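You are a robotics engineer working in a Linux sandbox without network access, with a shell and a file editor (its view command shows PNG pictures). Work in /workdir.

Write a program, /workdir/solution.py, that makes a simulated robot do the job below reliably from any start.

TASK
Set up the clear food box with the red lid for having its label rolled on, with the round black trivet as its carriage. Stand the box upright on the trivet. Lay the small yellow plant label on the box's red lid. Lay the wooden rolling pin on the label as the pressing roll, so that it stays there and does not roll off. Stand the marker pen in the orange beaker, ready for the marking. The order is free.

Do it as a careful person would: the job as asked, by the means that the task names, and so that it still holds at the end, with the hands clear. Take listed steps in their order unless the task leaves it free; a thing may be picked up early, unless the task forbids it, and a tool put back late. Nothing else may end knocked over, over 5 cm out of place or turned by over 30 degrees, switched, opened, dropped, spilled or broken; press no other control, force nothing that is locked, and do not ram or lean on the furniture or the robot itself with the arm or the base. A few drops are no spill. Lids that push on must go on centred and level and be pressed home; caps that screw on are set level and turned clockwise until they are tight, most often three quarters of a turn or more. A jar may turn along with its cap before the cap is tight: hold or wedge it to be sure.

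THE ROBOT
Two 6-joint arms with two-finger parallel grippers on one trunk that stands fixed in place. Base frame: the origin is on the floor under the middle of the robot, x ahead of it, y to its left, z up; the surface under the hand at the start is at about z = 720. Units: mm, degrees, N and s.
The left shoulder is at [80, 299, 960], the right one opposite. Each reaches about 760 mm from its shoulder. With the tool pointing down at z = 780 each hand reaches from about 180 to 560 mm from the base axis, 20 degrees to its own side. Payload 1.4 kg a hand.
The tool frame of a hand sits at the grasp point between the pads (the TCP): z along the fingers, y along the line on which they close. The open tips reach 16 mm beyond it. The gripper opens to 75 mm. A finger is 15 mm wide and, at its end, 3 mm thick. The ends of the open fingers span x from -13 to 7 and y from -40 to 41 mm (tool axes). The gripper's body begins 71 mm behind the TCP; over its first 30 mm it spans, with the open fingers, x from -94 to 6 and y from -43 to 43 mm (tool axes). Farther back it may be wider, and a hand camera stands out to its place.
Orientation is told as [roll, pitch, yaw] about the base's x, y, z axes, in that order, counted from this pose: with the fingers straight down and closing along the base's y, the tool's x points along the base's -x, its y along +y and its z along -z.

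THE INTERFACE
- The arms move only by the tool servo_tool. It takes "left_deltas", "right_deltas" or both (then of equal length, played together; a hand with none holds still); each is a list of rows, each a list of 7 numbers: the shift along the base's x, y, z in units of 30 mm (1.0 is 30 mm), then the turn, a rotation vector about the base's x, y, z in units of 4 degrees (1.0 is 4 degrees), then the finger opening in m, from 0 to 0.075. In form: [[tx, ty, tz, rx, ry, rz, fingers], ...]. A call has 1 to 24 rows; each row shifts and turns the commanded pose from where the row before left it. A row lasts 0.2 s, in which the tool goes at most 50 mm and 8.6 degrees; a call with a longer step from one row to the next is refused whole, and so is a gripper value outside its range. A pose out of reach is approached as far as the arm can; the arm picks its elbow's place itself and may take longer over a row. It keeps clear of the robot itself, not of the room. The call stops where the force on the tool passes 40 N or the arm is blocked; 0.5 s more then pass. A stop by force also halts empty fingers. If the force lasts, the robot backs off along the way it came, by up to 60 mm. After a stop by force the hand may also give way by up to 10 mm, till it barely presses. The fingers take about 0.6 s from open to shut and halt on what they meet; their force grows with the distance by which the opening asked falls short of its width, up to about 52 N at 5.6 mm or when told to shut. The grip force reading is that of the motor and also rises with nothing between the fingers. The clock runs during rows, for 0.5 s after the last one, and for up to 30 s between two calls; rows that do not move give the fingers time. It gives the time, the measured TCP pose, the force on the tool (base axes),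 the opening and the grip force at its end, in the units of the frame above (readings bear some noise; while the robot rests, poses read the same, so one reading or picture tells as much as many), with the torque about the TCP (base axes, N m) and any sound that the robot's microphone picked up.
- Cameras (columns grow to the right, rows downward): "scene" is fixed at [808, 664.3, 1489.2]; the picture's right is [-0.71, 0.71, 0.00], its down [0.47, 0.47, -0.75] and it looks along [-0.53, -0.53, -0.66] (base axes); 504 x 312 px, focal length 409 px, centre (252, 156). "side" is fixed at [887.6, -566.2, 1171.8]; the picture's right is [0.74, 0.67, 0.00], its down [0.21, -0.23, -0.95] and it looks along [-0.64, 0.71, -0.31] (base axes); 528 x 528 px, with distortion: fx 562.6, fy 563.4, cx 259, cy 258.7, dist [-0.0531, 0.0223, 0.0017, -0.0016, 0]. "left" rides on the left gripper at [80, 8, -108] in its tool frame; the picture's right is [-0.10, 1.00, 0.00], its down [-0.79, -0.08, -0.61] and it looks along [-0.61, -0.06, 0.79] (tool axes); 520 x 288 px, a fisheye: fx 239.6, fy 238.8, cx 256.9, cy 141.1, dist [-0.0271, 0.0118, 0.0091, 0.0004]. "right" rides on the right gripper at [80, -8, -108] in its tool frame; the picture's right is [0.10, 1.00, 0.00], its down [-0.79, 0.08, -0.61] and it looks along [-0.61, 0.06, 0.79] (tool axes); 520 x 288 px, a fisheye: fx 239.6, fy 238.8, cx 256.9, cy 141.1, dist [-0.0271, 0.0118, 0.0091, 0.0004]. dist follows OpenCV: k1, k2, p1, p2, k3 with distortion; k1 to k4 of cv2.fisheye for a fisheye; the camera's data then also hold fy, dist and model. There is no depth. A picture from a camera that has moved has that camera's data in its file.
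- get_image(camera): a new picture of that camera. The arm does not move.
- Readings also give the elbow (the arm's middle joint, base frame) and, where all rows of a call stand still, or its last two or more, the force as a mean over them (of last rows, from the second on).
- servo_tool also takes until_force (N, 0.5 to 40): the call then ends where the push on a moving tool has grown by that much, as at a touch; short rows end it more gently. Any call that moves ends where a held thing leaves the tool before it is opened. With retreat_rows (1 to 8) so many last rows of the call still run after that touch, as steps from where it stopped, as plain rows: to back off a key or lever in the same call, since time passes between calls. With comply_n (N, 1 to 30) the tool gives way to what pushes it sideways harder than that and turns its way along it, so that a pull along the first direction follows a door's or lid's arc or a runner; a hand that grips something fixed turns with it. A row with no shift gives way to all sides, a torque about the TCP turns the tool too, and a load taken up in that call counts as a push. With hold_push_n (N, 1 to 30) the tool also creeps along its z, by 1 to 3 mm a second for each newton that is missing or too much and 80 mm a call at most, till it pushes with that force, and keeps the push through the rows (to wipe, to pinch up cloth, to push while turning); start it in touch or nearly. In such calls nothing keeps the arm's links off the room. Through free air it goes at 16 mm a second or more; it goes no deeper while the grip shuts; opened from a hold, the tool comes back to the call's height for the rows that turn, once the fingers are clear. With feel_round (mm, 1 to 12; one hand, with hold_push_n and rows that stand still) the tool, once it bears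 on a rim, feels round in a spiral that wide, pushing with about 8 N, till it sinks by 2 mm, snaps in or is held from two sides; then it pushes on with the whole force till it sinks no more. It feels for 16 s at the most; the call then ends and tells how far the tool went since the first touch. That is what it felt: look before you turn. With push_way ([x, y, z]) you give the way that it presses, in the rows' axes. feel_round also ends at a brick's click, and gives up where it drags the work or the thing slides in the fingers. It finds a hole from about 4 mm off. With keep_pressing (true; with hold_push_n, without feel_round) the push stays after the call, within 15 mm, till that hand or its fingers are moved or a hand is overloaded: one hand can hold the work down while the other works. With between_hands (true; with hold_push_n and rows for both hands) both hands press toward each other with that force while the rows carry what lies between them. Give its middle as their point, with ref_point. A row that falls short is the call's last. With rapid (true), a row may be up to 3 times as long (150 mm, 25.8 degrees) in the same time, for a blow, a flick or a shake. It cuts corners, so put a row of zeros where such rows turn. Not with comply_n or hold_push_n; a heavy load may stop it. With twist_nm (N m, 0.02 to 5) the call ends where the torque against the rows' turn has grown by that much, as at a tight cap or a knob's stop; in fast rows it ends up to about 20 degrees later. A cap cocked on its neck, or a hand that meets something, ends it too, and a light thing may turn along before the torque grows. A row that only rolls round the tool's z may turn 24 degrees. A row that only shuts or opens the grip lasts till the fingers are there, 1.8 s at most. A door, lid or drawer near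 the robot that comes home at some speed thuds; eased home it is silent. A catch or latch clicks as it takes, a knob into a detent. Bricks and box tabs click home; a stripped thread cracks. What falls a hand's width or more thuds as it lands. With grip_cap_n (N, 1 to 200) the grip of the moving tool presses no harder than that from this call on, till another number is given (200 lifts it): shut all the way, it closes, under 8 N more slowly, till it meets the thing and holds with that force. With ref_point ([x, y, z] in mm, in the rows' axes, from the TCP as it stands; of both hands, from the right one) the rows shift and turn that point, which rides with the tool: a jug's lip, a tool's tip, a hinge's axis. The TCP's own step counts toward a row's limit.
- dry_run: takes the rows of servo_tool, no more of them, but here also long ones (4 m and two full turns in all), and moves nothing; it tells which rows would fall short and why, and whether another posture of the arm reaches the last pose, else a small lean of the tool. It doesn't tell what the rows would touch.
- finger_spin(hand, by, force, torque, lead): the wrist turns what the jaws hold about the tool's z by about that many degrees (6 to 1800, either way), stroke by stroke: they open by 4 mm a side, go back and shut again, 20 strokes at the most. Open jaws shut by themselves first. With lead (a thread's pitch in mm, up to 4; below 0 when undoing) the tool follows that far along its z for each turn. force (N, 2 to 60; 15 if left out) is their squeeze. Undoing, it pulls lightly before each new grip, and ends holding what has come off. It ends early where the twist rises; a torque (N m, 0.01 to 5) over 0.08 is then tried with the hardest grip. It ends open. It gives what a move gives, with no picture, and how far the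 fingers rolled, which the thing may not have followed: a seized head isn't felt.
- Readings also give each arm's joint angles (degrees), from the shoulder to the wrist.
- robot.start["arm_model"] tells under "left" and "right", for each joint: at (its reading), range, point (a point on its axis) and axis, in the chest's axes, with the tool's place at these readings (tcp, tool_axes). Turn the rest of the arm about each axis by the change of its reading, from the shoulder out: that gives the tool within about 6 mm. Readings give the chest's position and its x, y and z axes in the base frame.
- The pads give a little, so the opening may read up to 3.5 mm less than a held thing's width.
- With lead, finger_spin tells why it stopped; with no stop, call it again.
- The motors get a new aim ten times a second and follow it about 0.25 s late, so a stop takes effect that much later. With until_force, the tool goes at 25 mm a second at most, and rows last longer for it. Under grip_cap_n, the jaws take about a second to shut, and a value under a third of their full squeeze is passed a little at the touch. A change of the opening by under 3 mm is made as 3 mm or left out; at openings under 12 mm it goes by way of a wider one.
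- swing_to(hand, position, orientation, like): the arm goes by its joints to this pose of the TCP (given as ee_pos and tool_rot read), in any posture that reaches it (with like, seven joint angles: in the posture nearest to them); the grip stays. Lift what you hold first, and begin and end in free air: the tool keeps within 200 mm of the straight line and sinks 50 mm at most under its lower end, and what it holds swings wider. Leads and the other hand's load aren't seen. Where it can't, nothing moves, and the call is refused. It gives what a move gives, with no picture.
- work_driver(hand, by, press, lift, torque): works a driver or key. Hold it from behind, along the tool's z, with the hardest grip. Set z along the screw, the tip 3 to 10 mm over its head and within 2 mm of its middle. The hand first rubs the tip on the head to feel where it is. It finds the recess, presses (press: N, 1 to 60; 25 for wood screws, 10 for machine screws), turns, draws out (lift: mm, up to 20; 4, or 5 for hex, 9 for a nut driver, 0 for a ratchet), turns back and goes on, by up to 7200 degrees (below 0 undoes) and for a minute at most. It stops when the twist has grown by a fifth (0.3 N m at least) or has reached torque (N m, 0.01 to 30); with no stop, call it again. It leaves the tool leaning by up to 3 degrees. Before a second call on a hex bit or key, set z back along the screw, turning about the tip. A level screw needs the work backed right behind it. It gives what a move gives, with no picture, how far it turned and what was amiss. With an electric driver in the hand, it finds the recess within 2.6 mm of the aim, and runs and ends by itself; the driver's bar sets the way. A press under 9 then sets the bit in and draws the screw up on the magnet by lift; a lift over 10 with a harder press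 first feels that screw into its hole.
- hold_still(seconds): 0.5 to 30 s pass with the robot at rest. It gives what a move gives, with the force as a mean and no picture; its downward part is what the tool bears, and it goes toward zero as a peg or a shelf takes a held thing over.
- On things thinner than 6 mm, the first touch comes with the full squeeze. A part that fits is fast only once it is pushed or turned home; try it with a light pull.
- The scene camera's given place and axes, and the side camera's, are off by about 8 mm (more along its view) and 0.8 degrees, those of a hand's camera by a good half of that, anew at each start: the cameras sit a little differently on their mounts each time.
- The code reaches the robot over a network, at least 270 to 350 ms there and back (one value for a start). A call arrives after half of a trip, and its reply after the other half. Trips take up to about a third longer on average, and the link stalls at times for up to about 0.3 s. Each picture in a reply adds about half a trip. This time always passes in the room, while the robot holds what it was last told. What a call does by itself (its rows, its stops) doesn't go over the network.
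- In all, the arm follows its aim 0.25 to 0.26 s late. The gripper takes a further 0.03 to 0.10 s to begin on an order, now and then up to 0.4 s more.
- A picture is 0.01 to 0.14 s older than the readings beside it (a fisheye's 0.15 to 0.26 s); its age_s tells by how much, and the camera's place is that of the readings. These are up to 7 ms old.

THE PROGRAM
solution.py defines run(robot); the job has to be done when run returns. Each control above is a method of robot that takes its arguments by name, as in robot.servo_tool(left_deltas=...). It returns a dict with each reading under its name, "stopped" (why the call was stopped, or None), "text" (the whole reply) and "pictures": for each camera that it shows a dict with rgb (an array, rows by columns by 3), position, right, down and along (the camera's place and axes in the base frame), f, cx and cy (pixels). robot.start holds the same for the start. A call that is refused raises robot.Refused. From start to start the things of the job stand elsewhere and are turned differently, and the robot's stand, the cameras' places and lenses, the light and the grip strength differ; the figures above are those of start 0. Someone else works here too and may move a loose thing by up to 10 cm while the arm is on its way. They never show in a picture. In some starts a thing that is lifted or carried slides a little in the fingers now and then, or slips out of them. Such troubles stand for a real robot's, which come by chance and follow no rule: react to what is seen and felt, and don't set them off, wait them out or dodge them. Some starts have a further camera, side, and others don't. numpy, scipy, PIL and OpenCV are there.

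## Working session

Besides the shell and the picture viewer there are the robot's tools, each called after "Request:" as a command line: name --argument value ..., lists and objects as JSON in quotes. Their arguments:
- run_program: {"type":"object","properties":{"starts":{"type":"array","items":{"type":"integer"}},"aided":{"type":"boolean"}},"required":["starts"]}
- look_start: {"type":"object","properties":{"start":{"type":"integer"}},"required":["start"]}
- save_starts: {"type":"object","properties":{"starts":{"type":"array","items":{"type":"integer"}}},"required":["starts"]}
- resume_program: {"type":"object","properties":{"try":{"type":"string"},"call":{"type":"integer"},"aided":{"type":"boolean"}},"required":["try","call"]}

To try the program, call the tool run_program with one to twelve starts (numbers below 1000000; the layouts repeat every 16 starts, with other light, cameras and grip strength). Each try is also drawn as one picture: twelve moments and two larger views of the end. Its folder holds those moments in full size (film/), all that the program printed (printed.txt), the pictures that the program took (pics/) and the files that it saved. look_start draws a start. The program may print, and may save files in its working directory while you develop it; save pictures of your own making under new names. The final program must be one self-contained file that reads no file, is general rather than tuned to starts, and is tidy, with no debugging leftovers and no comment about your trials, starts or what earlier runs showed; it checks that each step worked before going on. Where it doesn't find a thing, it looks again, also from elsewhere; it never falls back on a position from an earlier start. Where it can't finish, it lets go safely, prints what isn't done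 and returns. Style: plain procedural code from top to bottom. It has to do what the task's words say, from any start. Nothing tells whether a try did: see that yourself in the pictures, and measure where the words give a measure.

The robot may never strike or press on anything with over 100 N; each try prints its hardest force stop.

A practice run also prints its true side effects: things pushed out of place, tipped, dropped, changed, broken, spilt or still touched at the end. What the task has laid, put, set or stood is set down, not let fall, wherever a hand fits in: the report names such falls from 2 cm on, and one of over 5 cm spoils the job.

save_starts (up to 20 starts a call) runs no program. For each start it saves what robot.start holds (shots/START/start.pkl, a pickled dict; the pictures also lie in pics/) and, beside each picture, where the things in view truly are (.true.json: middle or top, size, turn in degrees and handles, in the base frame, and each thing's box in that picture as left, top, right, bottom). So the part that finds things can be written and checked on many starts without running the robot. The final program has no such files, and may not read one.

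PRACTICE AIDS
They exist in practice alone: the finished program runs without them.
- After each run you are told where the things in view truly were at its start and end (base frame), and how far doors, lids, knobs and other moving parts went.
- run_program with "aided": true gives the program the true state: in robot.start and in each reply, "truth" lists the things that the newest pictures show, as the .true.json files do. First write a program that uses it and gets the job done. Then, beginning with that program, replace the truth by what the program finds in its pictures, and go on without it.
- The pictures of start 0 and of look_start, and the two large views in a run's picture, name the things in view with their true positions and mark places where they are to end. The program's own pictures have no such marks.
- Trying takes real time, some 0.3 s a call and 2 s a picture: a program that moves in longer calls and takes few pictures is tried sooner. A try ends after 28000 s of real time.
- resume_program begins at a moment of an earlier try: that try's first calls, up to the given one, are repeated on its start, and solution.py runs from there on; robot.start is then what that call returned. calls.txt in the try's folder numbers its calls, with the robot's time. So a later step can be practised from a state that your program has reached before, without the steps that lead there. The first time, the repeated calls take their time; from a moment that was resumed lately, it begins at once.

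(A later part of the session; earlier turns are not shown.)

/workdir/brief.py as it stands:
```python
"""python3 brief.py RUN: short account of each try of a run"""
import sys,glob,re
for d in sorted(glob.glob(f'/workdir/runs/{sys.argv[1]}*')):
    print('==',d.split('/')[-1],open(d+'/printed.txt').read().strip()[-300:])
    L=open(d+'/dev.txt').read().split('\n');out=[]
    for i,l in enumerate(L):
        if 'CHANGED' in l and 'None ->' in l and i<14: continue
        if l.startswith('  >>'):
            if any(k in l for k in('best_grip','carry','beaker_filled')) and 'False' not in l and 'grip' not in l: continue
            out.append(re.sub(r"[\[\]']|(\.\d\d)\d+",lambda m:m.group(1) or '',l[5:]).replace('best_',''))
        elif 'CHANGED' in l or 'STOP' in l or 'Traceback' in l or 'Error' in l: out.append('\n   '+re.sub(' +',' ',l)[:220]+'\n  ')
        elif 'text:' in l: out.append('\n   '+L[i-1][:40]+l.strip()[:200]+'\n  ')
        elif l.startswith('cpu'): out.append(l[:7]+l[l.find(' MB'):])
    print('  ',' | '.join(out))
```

View /workdir/v/show.png

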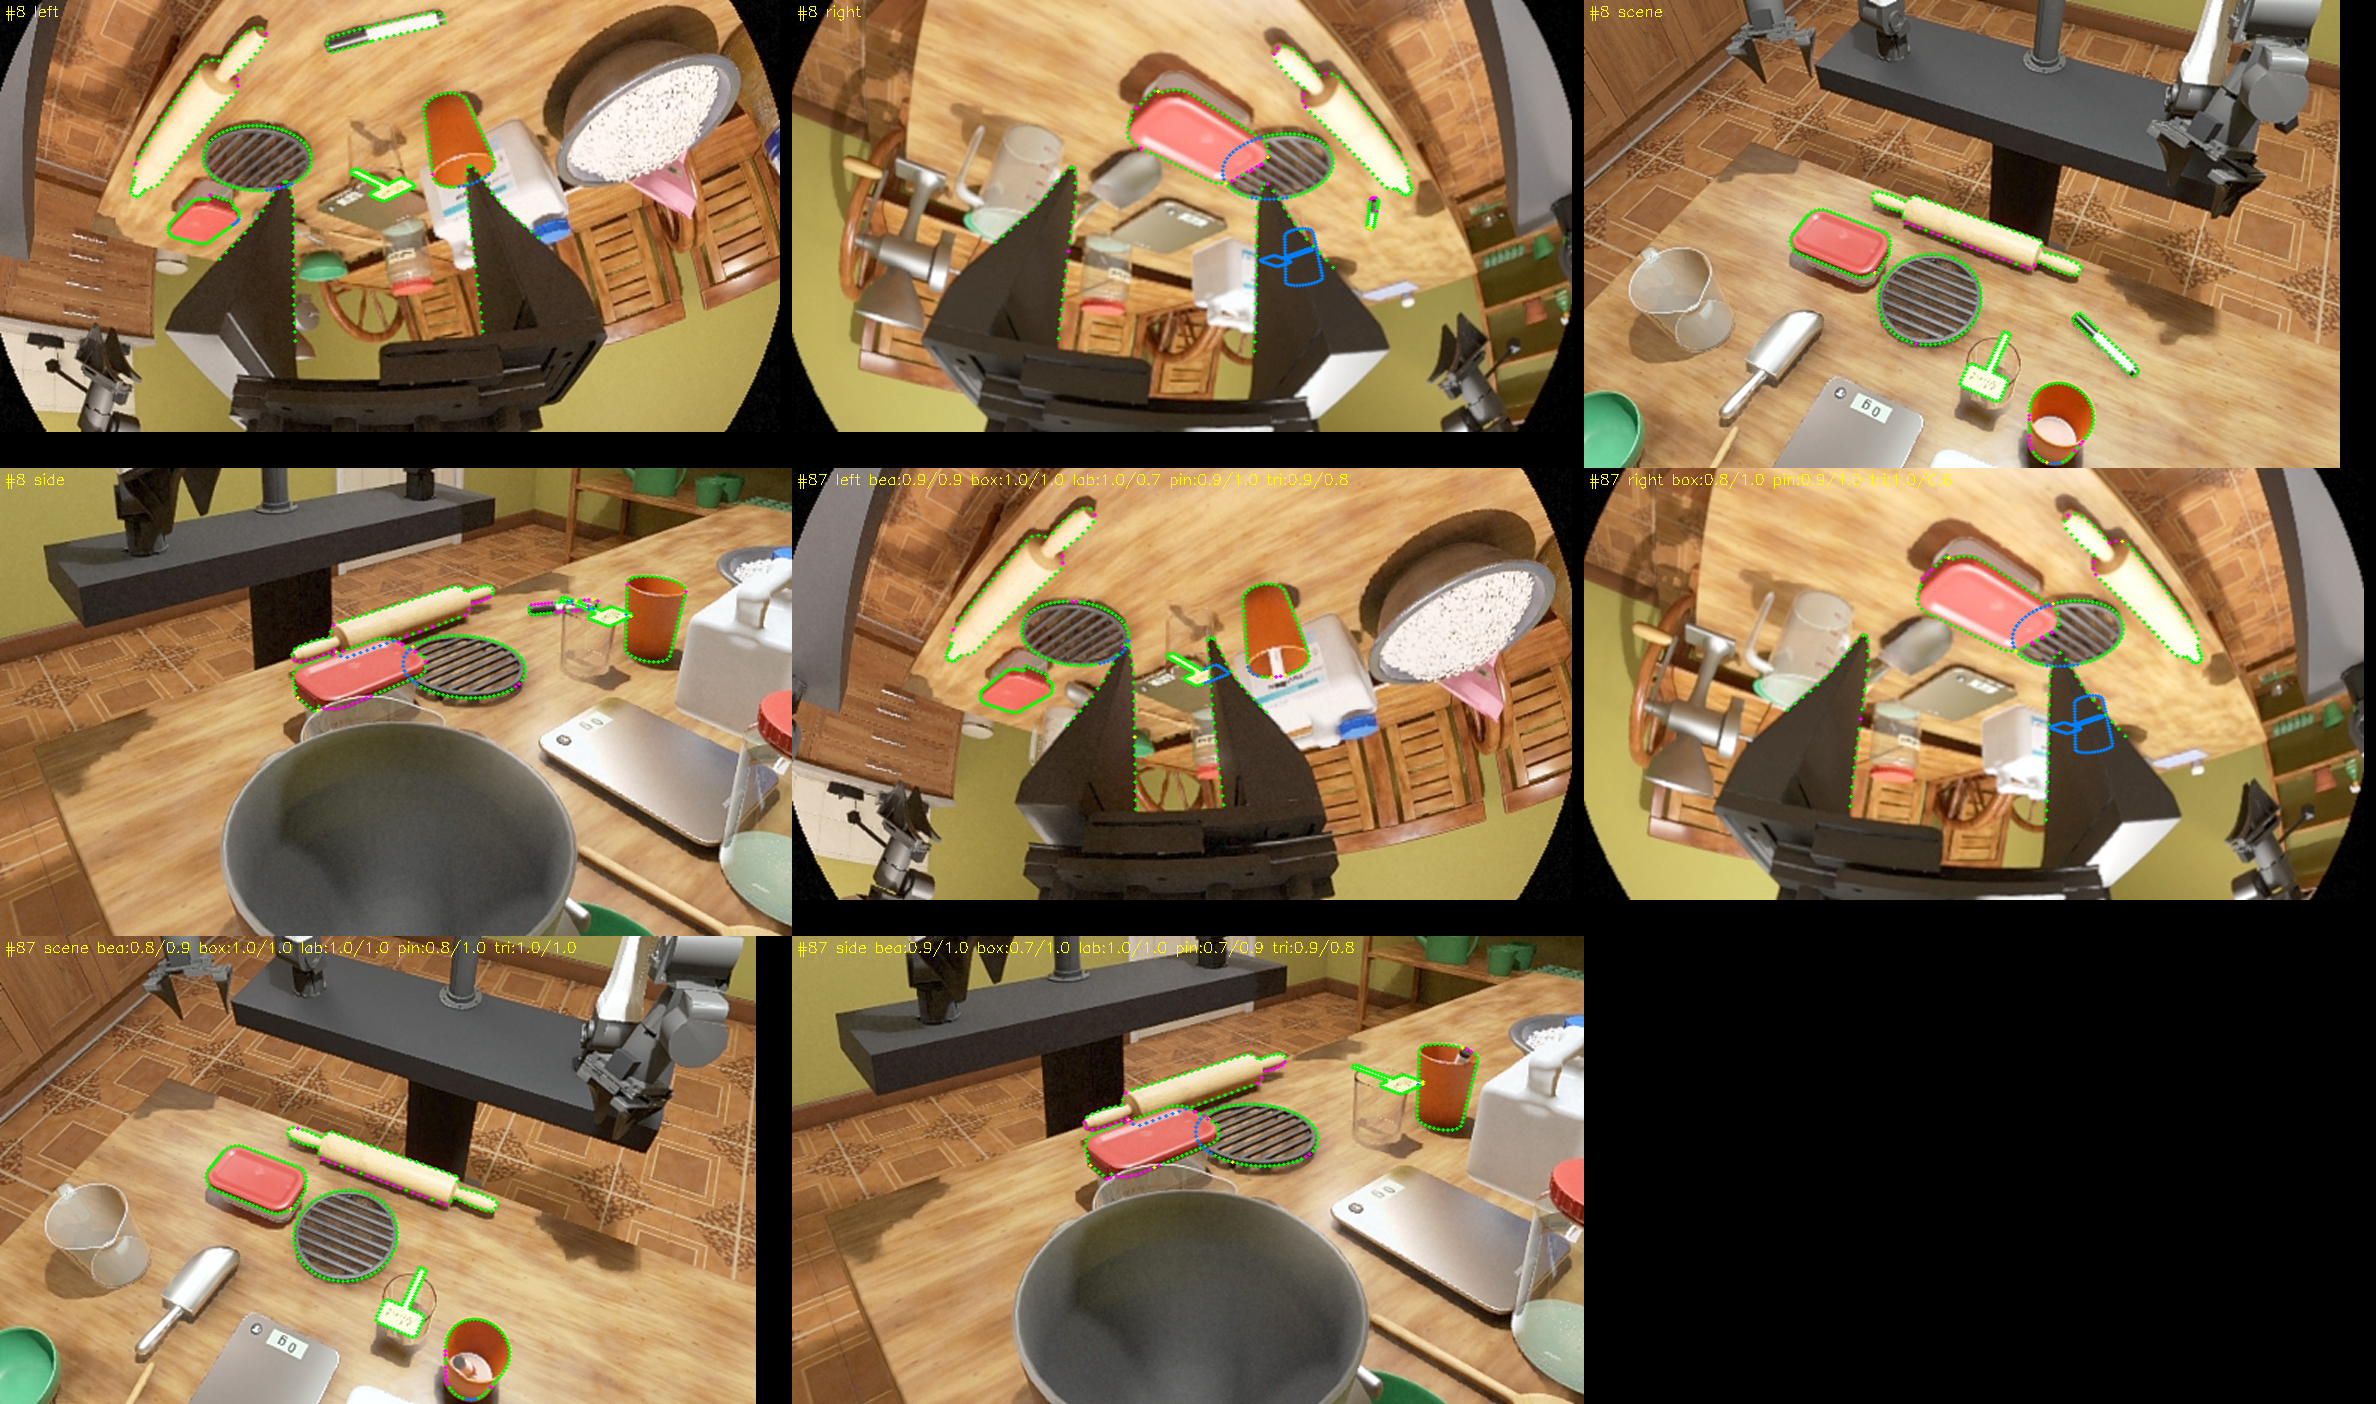

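Request:
run_program --starts '[106,107,108,109,110,111,112,113]' --aided true

```text
start 106: the program ran to its end; ended at 397 s after 297 calls; force stops 0; side effects: none; picture: runs/044_start106/film.png
truly, at the start (base frame, mm): food box middle [540.0, -169.0, 750.0], turned -90.0 degrees; trivet middle [541.0, 28.0, 729.0], turned -89.0 degrees; plant label middle [650.0, 171.0, 813.0], turned -90.0 degrees; lid middle [540.0, -169.0, 779.0], turned -90.0 degrees; rolling pin middle [381.0, -15.0, 748.0], turned -93.0 degrees; marker pen middle [495.0, 215.0, 729.0], turned -70.0 degrees; orange beaker middle [628.0, 312.0, 778.0], turned 64.0 degrees
truly, at the end (base frame, mm): food box middle [545.0, 28.0, 768.0], turned -89.0 degrees; trivet middle [541.0, 28.0, 729.0], turned -89.0 degrees; plant label middle [545.0, -9.0, 806.0], turned -179.0 degrees; lid middle [545.0, 28.0, 797.0], turned -89.0 degrees; rolling pin middle [540.0, -3.0, 835.0], turned -89.0 degrees; marker pen middle [641.0, 313.0, 789.0], turned 15.0 degrees; orange beaker middle [629.0, 312.0, 778.0], turned 64.0 degrees; tumbler middle [650.0, 171.0, 766.0], turned -90.0 degrees
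truly, parts that move: kitchen scale tare button slides from 0 (shut) to 2 (open) mm: -0 at the start, -0 to -0 on the way, -0 at the end
Done.

start 107: the program ran to its end; ended at 558 s after 394 calls; force stops 0; side effects: none; picture: runs/044_start107/film.png
truly, at the start (base frame, mm): food box middle [473.0, -290.0, 750.0], turned -90.0 degrees; trivet middle [483.0, -110.0, 729.0], turned -90.0 degrees; plant label middle [583.0, 50.0, 813.0], turned -90.0 degrees; lid middle [473.0, -290.0, 779.0], turned -90.0 degrees; rolling pin middle [333.0, -100.0, 748.0], turned -90.0 degrees; marker pen middle [407.0, 88.0, 729.0], turned -111.0 degrees; orange beaker middle [438.0, 268.0, 778.0], turned -154.0 degrees; tumbler middle [583.0, 50.0, 766.0], turned -90.0 degrees
truly, at the end (base frame, mm): food box middle [485.0, -110.0, 768.0], turned -88.0 degrees; trivet middle [483.0, -110.0, 729.0], turned -90.0 degrees; plant label middle [481.0, -146.0, 806.0], turned -168.0 degrees; lid middle [485.0, -110.0, 797.0], turned -88.0 degrees; rolling pin middle [478.0, -139.0, 835.0], turned -89.0 degrees; marker pen middle [444.0, 255.0, 790.0], turned -55.0 degrees; orange beaker middle [438.0, 267.0, 778.0], turned -154.0 degrees; measuring jug middle [683.0, -450.0, 792.0], turned -110.0 degrees; tumbler middle [583.0, 50.0, 766.0], turned -90.0 degrees; hand scoop middle [698.0, -285.0, 741.0], turned -4.0 degrees
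truly, parts that move: kitchen scale tare button slides from 0 (shut) to 2 (open) mm: -0 at the start, -0 to -0 on the way, -0 at the end
Done.

start 108: the program ran to its end; ended at 479 s after 361 calls; force stops 0; side effects: none; picture: runs/044_start108/film.png
truly, at the start (base frame, mm): food box middle [440.0, -138.0, 750.0], turned -90.0 degrees; trivet middle [450.0, 42.0, 729.0], turned -90.0 degrees; plant label middle [550.0, 202.0, 813.0], turned -90.0 degrees; lid middle [440.0, -138.0, 779.0], turned -90.0 degrees; rolling pin middle [300.0, 52.0, 748.0], turned -90.0 degrees; marker pen middle [423.0, 258.0, 729.0], turned -13.0 degrees; orange beaker middle [450.0, 366.0, 778.0], turned -131.0 degrees; tumbler middle [550.0, 202.0, 766.0], turned -90.0 degrees; measuring jug middle [650.0, -299.0, 792.0], turned -110.0 degrees
truly, at the end (base frame, mm): food box middle [453.0, 40.0, 768.0], turned -89.0 degrees; trivet middle [450.0, 42.0, 729.0], turned -90.0 degrees; plant label middle [455.0, 4.0, 806.0], turned -178.0 degrees; lid middle [453.0, 40.0, 797.0], turned -89.0 degrees; rolling pin middle [458.0, 15.0, 834.0], turned -89.0 degrees; marker pen middle [466.0, 366.0, 790.0], turned 179.0 degrees; orange beaker middle [451.0, 366.0, 778.0], turned -131.0 degrees; tumbler middle [550.0, 202.0, 766.0], turned -90.0 degrees; measuring jug middle [650.0, -299.0, 792.0], turned -110.0 degrees; blue canister cap middle [759.0, 377.0, 907.0], turned -87.0 degrees
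truly, parts that move: kitchen scale tare button slides from 0 (shut) to 2 (open) mm: -0 at the start, -0 to -0 on the way, -0 at the end
Done.

start 109: the program ran to its end; ended at 445 s after 323 calls; force stops 0; side effects: none; picture: runs/044_start109/film.png
truly, at the start (base frame, mm): food box middle [540.0, -186.0, 750.0], turned -90.0 degrees; trivet middle [550.0, -6.0, 729.0], turned -90.0 degrees; plant label middle [650.0, 154.0, 813.0], turned -90.0 degrees; lid middle [540.0, -186.0, 779.0], turned -90.0 degrees; rolling pin middle [381.0, 75.0, 748.0], turned 92.0 degrees; marker pen middle [521.0, 251.0, 729.0], turned -149.0 degrees; orange beaker middle [673.0, 272.0, 778.0], turned 53.0 degrees; tumbler middle [650.0, 154.0, 766.0], turned -90.0 degrees
truly, at the end (base frame, mm): food box middle [555.0, -6.0, 768.0], turned -88.0 degrees; trivet middle [550.0, -6.0, 729.0], turned -90.0 degrees; plant label middle [546.0, -46.0, 806.0], turned -158.0 degrees; lid middle [555.0, -6.0, 797.0], turned -88.0 degrees; rolling pin middle [551.0, -36.0, 835.0], turned 92.0 degrees; marker pen middle [684.0, 279.0, 790.0], turned 19.0 degrees; orange beaker middle [674.0, 273.0, 778.0], turned 52.0 degrees; tumbler middle [650.0, 154.0, 766.0], turned -90.0 degrees
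truly, parts that move: kitchen scale tare button slides from 0 (shut) to 2 (open) mm: -0 at the start, -0 to -0 on the way, -0 at the end
Done.

start 110: the program ran to its end; ended at 426 s after 298 calls; force stops 0; side effects: none; picture: runs/044_start110/film.png
truly, at the start (base frame, mm): food box middle [440.0, -148.0, 750.0], turned -90.0 degrees; trivet middle [450.0, 32.0, 729.0], turned -90.0 degrees; plant label middle [550.0, 192.0, 813.0], turned -90.0 degrees; lid middle [440.0, -148.0, 779.0], turned -90.0 degrees; rolling pin middle [317.0, -49.0, 748.0], turned -90.0 degrees; marker pen middle [312.0, 235.0, 729.0], turned 146.0 degrees; orange beaker middle [447.0, 361.0, 778.0], turned 111.0 degrees; tumbler middle [550.0, 192.0, 766.0], turned -90.0 degrees; measuring jug middle [650.0, -308.0, 792.0], turned -110.0 degrees
truly, at the end (base frame, mm): food box middle [454.0, 31.0, 768.0], turned -87.0 degrees; trivet middle [450.0, 32.0, 729.0], turned -90.0 degrees; plant label middle [455.0, -4.0, 806.0], turned -178.0 degrees; lid middle [454.0, 31.0, 797.0], turned -87.0 degrees; rolling pin middle [457.0, 4.0, 834.0], turned -87.0 degrees; marker pen middle [460.0, 372.0, 790.0], turned -145.0 degrees; orange beaker middle [447.0, 361.0, 778.0], turned 111.0 degrees; tumbler middle [550.0, 192.0, 766.0], turned -90.0 degrees; measuring jug middle [650.0, -308.0, 792.0], turned -110.0 degrees; blue canister cap middle [759.0, 368.0, 907.0], turned -87.0 degrees
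truly, parts that move: kitchen scale tare button slides from 0 (shut) to 2 (open) mm: -0 at the start, -0 to -0 on the way, -0 at the end
Done.

start 111: the program ran to its end; ended at 413 s after 295 calls; force stops 0; side effects: none; picture: runs/044_start111/film.png
truly, at the start (base frame, mm): food box middle [540.0, -177.0, 750.0], turned -90.0 degrees; trivet middle [550.0, 3.0, 729.0], turned -90.0 degrees; plant label middle [650.0, 163.0, 813.0], turned -90.0 degrees; lid middle [540.0, -177.0, 779.0], turned -90.0 degrees; rolling pin middle [385.0, 48.0, 748.0], turned -94.0 degrees; marker pen middle [519.0, 210.0, 729.0], turned 64.0 degrees; orange beaker middle [676.0, 283.0, 778.0], turned 83.0 degrees
truly, at the end (base frame, mm): food box middle [553.0, 4.0, 768.0], turned -88.0 degrees; trivet middle [550.0, 3.0, 729.0], turned -90.0 degrees; plant label middle [546.0, -33.0, 806.0], turned -166.0 degrees; lid middle [553.0, 4.0, 797.0], turned -88.0 degrees; rolling pin middle [549.0, -23.0, 835.0], turned -88.0 degrees; marker pen middle [692.0, 283.0, 790.0], turned 180.0 degrees; orange beaker middle [676.0, 283.0, 778.0], turned 83.0 degrees; tumbler middle [650.0, 163.0, 766.0], turned -90.0 degrees
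truly, parts that move: kitchen scale tare button slides from 0 (shut) to 2 (open) mm: -0 at the start, -0 to -0 on the way, -0 at the end
Done.

start 112: the program ran to its end; ended at 421 s after 295 calls; force stops 0; side effects: none; picture: runs/044_start112/film.png
truly, at the start (base frame, mm): food box middle [440.0, -119.0, 750.0], turned -90.0 degrees; trivet middle [450.0, 61.0, 729.0], turned -90.0 degrees; plant label middle [550.0, 221.0, 813.0], turned -90.0 degrees; lid middle [440.0, -119.0, 779.0], turned -90.0 degrees; rolling pin middle [282.0, 130.0, 748.0], turned 93.0 degrees; marker pen middle [425.0, 305.0, 729.0], turned 90.0 degrees; orange beaker middle [422.0, 479.0, 778.0], turned -23.0 degrees; measuring jug middle [650.0, -279.0, 792.0], turned -110.0 degrees; hand scoop middle [665.0, -114.0, 741.0], turned -4.0 degrees; tumbler middle [550.0, 221.0, 766.0], turned -90.0 degrees; kitchen scale tare button middle [664.0, 16.0, 739.0], slid to -0.0 (shut 0.0, open 2.0)
truly, at the end (base frame, mm): food box middle [455.0, 63.0, 768.0], turned -88.0 degrees; trivet middle [450.0, 61.0, 729.0], turned -90.0 degrees; plant label middle [457.0, 24.0, 806.0], turned -177.0 degrees; lid middle [455.0, 63.0, 797.0], turned -88.0 degrees; rolling pin middle [458.0, 34.0, 835.0], turned 92.0 degrees; marker pen middle [425.0, 496.0, 790.0], turned -96.0 degrees; orange beaker middle [422.0, 480.0, 778.0], turned -23.0 degrees; tumbler middle [550.0, 221.0, 766.0], turned -90.0 degrees; measuring jug middle [650.0, -279.0, 792.0], turned -110.0 degrees; blue canister cap middle [759.0, 397.0, 907.0], turned -87.0 degrees
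truly, parts that move: kitchen scale tare button slides from 0 (shut) to 2 (open) mm: -0 at the start, -0 to -0 on the way, -0 at the end
Done.

start 113: the program ran to its end; ended at 425 s after 297 calls; force stops 0; side effects: none; picture: runs/044_start113/film.png
truly, at the start (base frame, mm): food box middle [490.0, -222.0, 750.0], turned -90.0 degrees; trivet middle [545.0, -37.0, 729.0], turned 1.0 degrees; plant label middle [600.0, 118.0, 813.0], turned -90.0 degrees; lid middle [490.0, -222.0, 779.0], turned -90.0 degrees; rolling pin middle [387.0, -118.0, 748.0], turned 88.0 degrees; marker pen middle [361.0, 196.0, 729.0], turned 59.0 degrees; orange beaker middle [527.0, 321.0, 778.0], turned -53.0 degrees; tumbler middle [600.0, 118.0, 766.0], turned -90.0 degrees
truly, at the end (base frame, mm): food box middle [550.0, -36.0, 768.0], turned -75.0 degrees; trivet middle [545.0, -37.0, 729.0], turned 1.0 degrees; plant label middle [551.0, -75.0, 806.0], turned -145.0 degrees; lid middle [550.0, -36.0, 797.0], turned -75.0 degrees; rolling pin middle [555.0, -68.0, 835.0], turned 104.0 degrees; marker pen middle [538.0, 336.0, 791.0], turned -129.0 degrees; orange beaker middle [527.0, 321.0, 778.0], turned -53.0 degrees; measuring jug middle [700.0, -382.0, 792.0], turned -110.0 degrees; tumbler middle [600.0, 118.0, 766.0], turned -90.0 degrees
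truly, parts that move: kitchen scale tare button slides from 0 (shut) to 2 (open) mm: -0 at the start, -0 to -0 on the way, -0 at the end
Done.
```

```bash
cd /workdir && python3 brief.py 044 | cut -c1-700
```

```text
== 044_start106 Done.
   grip pen 0s left | take left, pen 6s True | setting left, pen 0s 0.79 | put left, pen, beaker 6s True | grip label 1s left | take left, label 6s True | setting left, label 0s 0.95 | put left, label, box 6s True | release label rel  -1. -37.  14. tilt 9 box 545.  28. 797. | grip pin 0s right | take right, pin 6s True | setting right, pin 0s 0.97 | put right, pin, box 4s True | release pin rel  -1. -31.  37. tilt 11 box 545.  27. 798. | cpu 67. MB 310
== 044_start107 Done.
   grip pen 1s right | take right, pen 6s True | setting right, pen 0s -2.30 | better_rest right 5s 434.1  59.1 729.1 | put right, pen 5s True | grip pen 1s left | 
    check pen 10s CHANGED [432.8 62.8 729.1] -> None LOST
   | take left, pen 15s False | 
    check pen 2s CHANGED None -> [498.2 91.2 729.2] [5,12,0]
   | grip pen 1s left | take left, pen 6s True | setting left, pen 0s 0.84 | put left, pen, beaker 9s True | grip label 1s left | take left, label 6s True | setting left, label 0s 0.81 | put left, label, box 7s True | release label rel  -5. -36.  16. tilt 10 box  486. -110.  797. | grip pin 0s right | take right, pin 5s True | setting right, pin 0s 0.97 | put right, pin, box 4s True | release pin rel  -3. -29.  39. tilt 10 box  485. -110.  797. | cpu 122 MB 308
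== 044_start108 Done.
   grip pen 2s left | take left, pen 7s True | setting left, pen 0s -0.89 | better_rest left 5s 385.  262.4 729.2 | put left, pen 6s True | grip pen 2s left | take left, pen 6s True | setting left, pen 0s 0.97 | put left, pen, beaker 10s True | grip label 0s left | take left, label 7s True | setting left, label 0s 0.99 | put left, label, box 7s True | release label rel   2. -36.  19. tilt 1 box 453.  40. 797. | grip pin 0s right | take right, pin 6s True | setting right, pin 0s 0.88 | put right, pin, box 5s True | release pin rel   4. -25.  38. tilt 19 box 453.  39. 797. | cpu 115 MB 311
== 044_start109 Done.
   grip pen 1s left | 
    check pen 3s CHANGED [534.6 250.6 728.7] -> [564. 188.1 729. ] [14,2,-1]
   | take left, pen 7s False | grip pen 0s left | take left, pen 6s True | setting left, pen 0s 0.88 | put left, pen, beaker 8s True | grip label 1s left | take left, label 6s True | setting left, label 0s 0.75 | put left, label, box 7s True | release label rel -10. -41.  21. tilt 10 box 555.  -6. 797. | grip pin 0s right | take right, pin 7s True | setting right, pin 0s 0.99 | put right, pin, box 5s True | release pin rel  -4. -31.  38. tilt 1 box 555.  -6. 797. | cpu 100 MB 304
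== 044_start110 Done.
   grip pen 2s left | take left, pen 6s True | setting left, pen 0s 0.97 | put left, pen, beaker 7s True | grip label 0s left | take left, label 7s True | setting left, label 0s 0.99 | put left, label, box 7s True | release label rel   1. -34.  15. tilt 1 box 454.  31. 797. | grip pin 0s left | take left, pin 6s True | setting left, pin 0s 0.93 | put left, pin, box 6s True | release pin rel   2. -27.  37. tilt 20 box 454.  31. 797. | cpu 90. MB 312
== 044_start111 Done.
   grip pen 1s left | take left, pen 6s True | setting left, pen 0s 0.83 | put left, pen, beaker 8s True | grip label 1s left | take left, label 6s True | setting left, label 0s 0.80 | put left, label, box 6s True | release label rel  -4. -37.  15. tilt 9 box 553.   4. 797. | grip pin 0s right | take right, pin 7s True | setting right, pin 0s 0.97 | put right, pin, box 4s True | release pin rel  -1. -28.  38. tilt 11 box 553.   4. 798. | cpu 92. MB 303
== 044_start112 Done.
   grip pen 1s left | take left, pen 6s True | setting left, pen 0s 0.96 | put left, pen, beaker 7s True | grip label 0s left | take left, label 6s True | setting left, label 0s 0.99 | put left, label, box 6s True | release label rel   2. -39.  14. tilt 1 box 455.  63. 797. | grip pin 0s left | take left, pin 25s True | setting left, pin 0s 0.93 | put left, pin, box 5s True | release pin rel   2. -29.  38. tilt 21 box 455.  63. 797. | cpu 106 MB 300
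== 044_start113 Done.
   grip pen 1s left | take left, pen 6s True | setting left, pen 0s 0.96 | 
   #45 t=73 travel<put<g<carry  24 l [344.1text: ['left hand out of reach, approached as far as the arm can: row 16 (row 16: joint 4 at its end (1 is at the shoulder); short by 4.0 mm and 0.0 degrees)']
   | put left, pen, beaker 8s True | grip label 1s left | take left, label 6s True | setting left, label 0s 0.75 | 
    check label 0s CHANGED [556.7 -85.6 866.3] -> [557.3 -86.3 865.8] [3,-11,2]
   | put left, label, box 5s True | release label rel   0. -40.  18. tilt 11 box 550. -36. 797. | grip pin 0s right | take right, pin 23s True | setting right, pin 0s 0.93 | put right, pin, box 4s True | release pin rel   4. -32.  38. tilt 20 box 550. -36. 797. | cpu 105 MB 304
```

View /workdir/runs/044_start113/film.png

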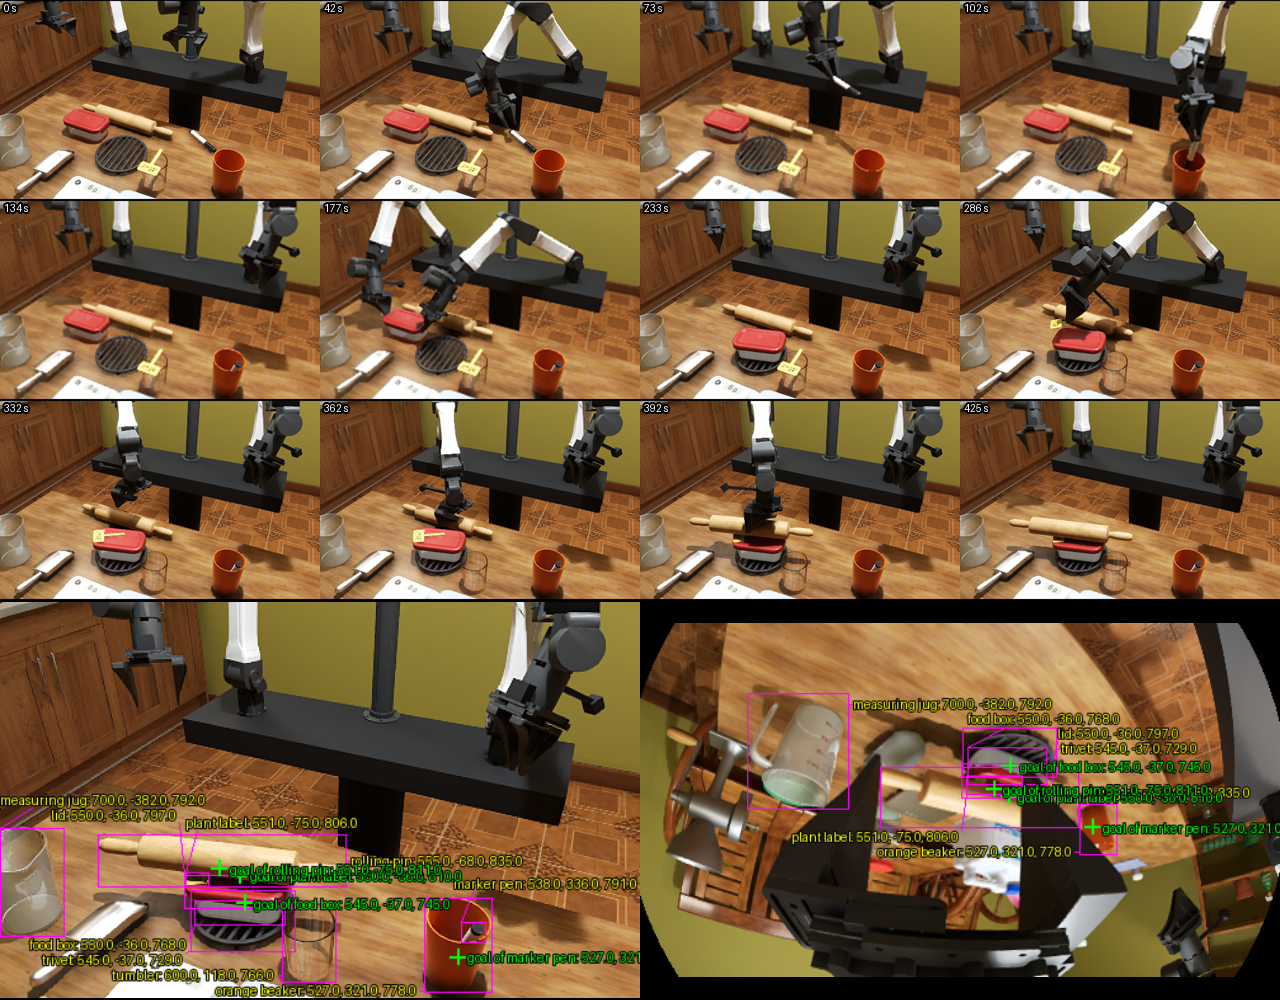

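```bash
cd /workdir && cat src/d_vision.py | sed -n 60,270p
```

```text
    return cv2.remap(image, pixels[..., 0], pixels[..., 1], cv2.INTER_LINEAR)


def sample_material(maps, pixels, material):
    width = maps.shape[1] // len(MATERIALS)
    columns = np.clip(pixels[..., 0], 0, width - 1) + width * material
    return np.moveaxis(sample(maps, np.stack([columns, pixels[..., 1]], -1)), -1, 0)


def along_line(line, count, eye):
    """Points on a line of corners that look evenly spaced from the eye, and its direction at each."""
    steps, ranges = np.diff(line, axis=0), np.linalg.norm(line - eye, axis=1)
    arc = np.r_[0, np.cumsum(np.linalg.norm(np.diff(unit(line - eye), axis=0), axis=1))]
    at = (np.arange(count) + 0.5) * arc[-1] / count
    k = np.searchsorted(arc, at) - 1
    before, after = (at - arc[k]) * ranges[k], (arc[k + 1] - at) * ranges[k + 1]
    return line[k] + steps[k] * (before / (before + after))[:, None], unit(steps[k])


def outline(corners, eye):
    """The closed line round a convex part as seen from `eye`."""
    rays = corners - eye
    ahead = unit(unit(rays).mean(0))
    across = unit(np.cross(ahead, [0.3, 0.9, 0.1]))
    flat = rays @ np.array([across, np.cross(ahead, across)]).T / np.maximum(rays @ ahead, 1)[:, None]
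    order = cv2.convexHull((1000 * flat).astype(np.float32), returnPoints=False)[:, 0]
    return corners[np.r_[order, order[0]]]


def edges(name, pose, eye):
    """Points on a thing's outline, the inward direction at each and its material's number."""
    eye = pose[1].T @ (eye - pose[0])
    lines = [outline(corners, eye) for _, corners, _ in PARTS[name]]
    walls = [unit(np.cross(line[:-1] - eye, np.diff(line, axis=0))) for line in lines]
    found = []
    for k, (material, _, count) in enumerate(PARTS[name]):
        points, way = along_line(lines[k], count, eye)
        inward = unit(np.cross(points - eye, way))
        free = np.ones(count, bool)
        for wall in walls[:k] + walls[k + 1:]:
            free &= ((points - inward - eye) @ wall.T).min(1) < 0
        found.append(np.c_[points, inward, np.full(count, list(MATERIALS).index(material))][free])
    found = np.vstack(found)
    return found[:, :3], found[:, 3:6], found[:, 6]


def finger_edges(gap, eye):
    line = FINGER_EDGE + [0, gap / 2, 0]
    tip = [along_line(line[4:6], 2, eye), along_line(line, 30, eye)]
    points, way = np.vstack([t[0] for t in tip]), np.vstack([t[1] for t in tip])
    points, way = np.vstack([points, points * [1, -1, 1]]), np.vstack([way, way * [-1, 1, -1]])
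    return points, unit(np.cross(points - eye, way)), np.full(len(points), list(MATERIALS).index("finger"))


def clear_pixels(view):
    """1 where the picture shows the room, 0 at its border and where it shows the robot."""
    picture, camera, eye = view["picture"], view["camera"], camera_pose(view)
    clear = np.zeros(picture["rgb"].shape[:2], np.float32)
    clear[3:-3, 3:-3] = 1
    rows, columns = np.indices(clear.shape)
    clear[np.hypot(columns - picture["cx"], rows - picture["cy"]) > 1.06 * picture["f"]] = 0
    for hand in HANDS:
        solids = hand_solids(round(read_gap(hand)))[:4 if hand == camera else None]
        bodies = [carried(tool_pose(hand), corners) for corners, _ in solids]
        if camera not in HANDS:
            points, cube = chain(hand, read_joints(hand))[1], block(*[(-30, 30)] * 3)
            bodies += [np.vstack([a + cube, b + cube]) for a, b in zip(points[1:3], points[2:4])]
        for corners in bodies:
            line = along_line(outline(corners, eye[0]), 100, eye[0])[0]
            if hand == camera or ((line - eye[0]) @ eye[1][:, 2]).min() > 20:
                line = project(view, eye, line).round().astype(np.int32)
                cv2.fillPoly(clear, [line], 0)
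                cv2.polylines(clear, [line], True, 0, 5)
    return clear


def edge_model(view, names, state, unknowns=True):
    """The edges of these things (and of the fingers) as a function of the state, made linear.

    Gives their pixels, inward normals, materials and owners, which of them are in view,
    and the pixels' derivatives.
    """
    camera, eye = view["camera"], camera_pose(view, state)[0]

    def frame(name, at):
        return tool_pose(camera, at) if name == "fingers" else thing_pose(name, at)

    def points(at, step=0.0):
        return np.vstack([carried(frame(name, at), f[0] + step * f[1]) for name, f in zip(names, found)])

    def pixels(at, step=0.0):
        return project(view, camera_pose(view, at), points(at, step))

    found = [finger_edges(read_gap(camera), world["mount"][camera][0]) if name == "fingers"
             else edges(name, frame(name, state), eye) for name in names]
    owner = np.concatenate([[name] * len(f[0]) for name, f in zip(names, found)])
    here, places = pixels(state), points(state)
    shown = (owner == "fingers") | (sample(view["clear"], here[None])[0] > 0.9)
    for other in set(world["axes"]) - world["lost"]:
        for _, planes in SOLIDS[other]:
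            shown &= (owner == other) | ~screened(places + UP, eye, frame(other, state), planes)
    slopes = np.zeros((*here.shape, len(state)))
    for key in SLOT if unknowns else ():
        if key.split()[0] in (camera, *names, *map(world["held"].get, names)):
            for k in SLOT[key]:
                slopes[..., k] = (pixels(state + 0.01 * np.eye(len(state))[k]) - here) / 0.01
    return here, unit(pixels(state, 0.1) - here), np.hstack([f[2] for f in found]), owner, shown, slopes


def nearest_edges(view, pixels, normals, material, reach):
    """How far along its normal each edge lies in the picture, and how clear it is (0 to 1)."""
    steps = np.arange(-reach - 1.5, reach + 1.75, 0.5)
    likeness, suits = sample_material(view["maps"], pixels[:, None] + steps[:, None] * normals[:, None],
                                      material[:, None])
    rise, steps = likeness[:, 4:] - likeness[:, :-4], steps[2:-2]
    suits = 0.2 + 0.8 * np.maximum(suits[:, 5:-1], suits[:, 6:])
    peak = suits * (rise[:, 1:-1] >= rise[:, :-2]) * (rise[:, 1:-1] > rise[:, 2:])
    worth = peak * np.tanh(rise[:, 1:-1]) * np.exp(-0.5 * (steps[1:-1] / reach) ** 2)
    n, k = np.arange(len(pixels)), worth.argmax(1)
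    before, top, after = rise[n, k], rise[n, k + 1], rise[n, k + 2]
    fine = 0.25 * (before - after) / np.minimum(before - 2 * top + after, -1e-6)
    return steps[k + 1] + np.clip(fine, -0.5, 0.5), peak[n, k] * np.clip(np.tanh(2.5 * top), 0, 1)


def align(view, names):
    """Draw many states from the filter's spread and give the one whose edges fit best."""
    state, random = world["state"], np.random.default_rng(0)
    pixels, normals, material, owner, shown, slopes = edge_model(view, names, state)
    covered = ~shown & (sample(view["clear"], pixels[None])[0] > 0.9)
    root = np.linalg.cholesky(world["cov"])
    moves = slopes.reshape(-1, len(state)) @ root
    best = np.zeros((1, len(state)))
    for blur, scale in ((5, 1.0), (3.5, 0.45), (2.5, 0.25), (1.5, 0.12)):
        draws = best[random.integers(len(best), size=3000)] + scale * random.normal(size=(3000, len(state)))
        at = pixels + (draws @ moves.T).reshape(len(draws), -1, 2)
        maps = cv2.GaussianBlur(view["maps"], (0, 0), blur / 2)
        inner, suits = sample_material(maps, at + blur * normals, material)
        outer = sample_material(maps, at - blur * normals, material)[0]
        clear = np.where(owner == "fingers", shown, sample(view["clear"], at) * ~covered)
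        fit = (np.tanh(inner - outer) * (0.2 + suits) * clear).sum(1)
        best = draws[np.argsort(-fit)[:12]]
    return state + root @ best[0]


def fit_edges(view, names, state):
    """One update of the filter, begun at `state`.

    Gives the new state and covariance, and for each thing the share of its visible outline
    that matched and the share that is visible.
    """
    prior = np.linalg.inv(world["cov"])
    for reach in (6, 4, 3, 2):
        pixels, normals, material, owner, shown, slopes = edge_model(view, names, state)
        slopes = np.einsum("nck,nc->nk", slopes, normals)
        offset, clarity = nearest_edges(view, pixels, normals, material, reach)
        step = np.zeros(len(state))
        for _ in range(5):
            weight = shown * clarity / (1 + ((offset - slopes @ step) * 3 / reach) ** 2) / 2.5
            information = prior + slopes.T @ (slopes * weight[:, None])
            step = np.linalg.solve(information, slopes.T @ (weight * offset)
                                   + prior @ (world["state"] - state))
        state = state + step
    matched = shown * clarity * (np.abs(offset - slopes @ step) < 1.3)
    shares = {name: (matched[owner == name].sum() / max(shown[owner == name].sum(), 1),
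                     shown[owner == name].mean()) for name in names}
    return state, np.linalg.inv(information), shares


def candidates(view, name, z, low, high):
    """The likeliest poses of a thing lying at height z between two corners of the table."""
    eye, pitch, cells = camera_pose(view), 3.0, 40
    margin = int(1.3 * max(np.abs(corners).max() for _, corners, _ in PARTS[name]) / pitch) + 24
    grid = (np.arange(cells + 2 * margin) - margin - cells // 2) * pitch
    found = []
    for x, y in itertools.product(*[np.arange(a + 60, b + 59, 120) for a, b in zip(low, high)]):
        middle = np.array([x, y, z])
        pixels = project(view, eye, middle + np.dstack(np.meshgrid(grid, grid, [0], indexing="ij")))
        clear = sliding_window_view(sample(view["clear"], pixels) > 0.9, (cells, cells))
        if not clear[margin, margin].any():
            continue
        maps = {k: sliding_window_view(sample_material(view["maps"], pixels, k).copy(), (cells, cells), (1, 2))
                for k in {list(MATERIALS).index(part[0]) for part in PARTS[name]}}
        depth = np.clip(1.5 * np.linalg.norm(middle - eye[0]) / view["picture"]["f"], 3.5, 5)
        for angle in HEADINGS[name]:
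            pose = (middle, turn([0, 0, angle]))
            points, inward, material = edges(name, pose, eye[0])
            rays = carried(pose, np.array([points + depth * inward, points - depth * inward])) - eye[0]
            spots = (eye[0] + rays * (z - eye[0][2]) / np.minimum(rays[..., 2:], -1) - middle)[..., :2]
            spots = np.clip(np.round(spots / pitch).astype(int) + margin, 0, 2 * margin)
            fit, count = 0, 0
            for k, (likeness, suits) in maps.items():
                inner, outer = (tuple(s.T) for s in spots[:, material == k])
                shown = clear[inner] & clear[outer]
                fit += (np.tanh(likeness[inner] - likeness[outer]) * (0.2 + 0.8 * suits[inner]) * shown).sum(0)
                count += shown.sum(0)
            fit = fit / np.maximum(count, 0.7 * len(points))
            i, j = np.unravel_index(fit.argmax(), fit.shape)
            found.append((fit[i, j], middle + [grid[margin + i], grid[margin + j], 0], pose[1]))
    best = []
    for fit, place, axes in sorted(found, key=lambda f: -f[0]):
        if fit > 0.15 and len(best) < 4 and all(np.linalg.norm(place - p) > 15 or axes[:, 0] @ a[:, 0] < 0
                                                for p, a in best):
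            best.append((place, axes))
    return best
```

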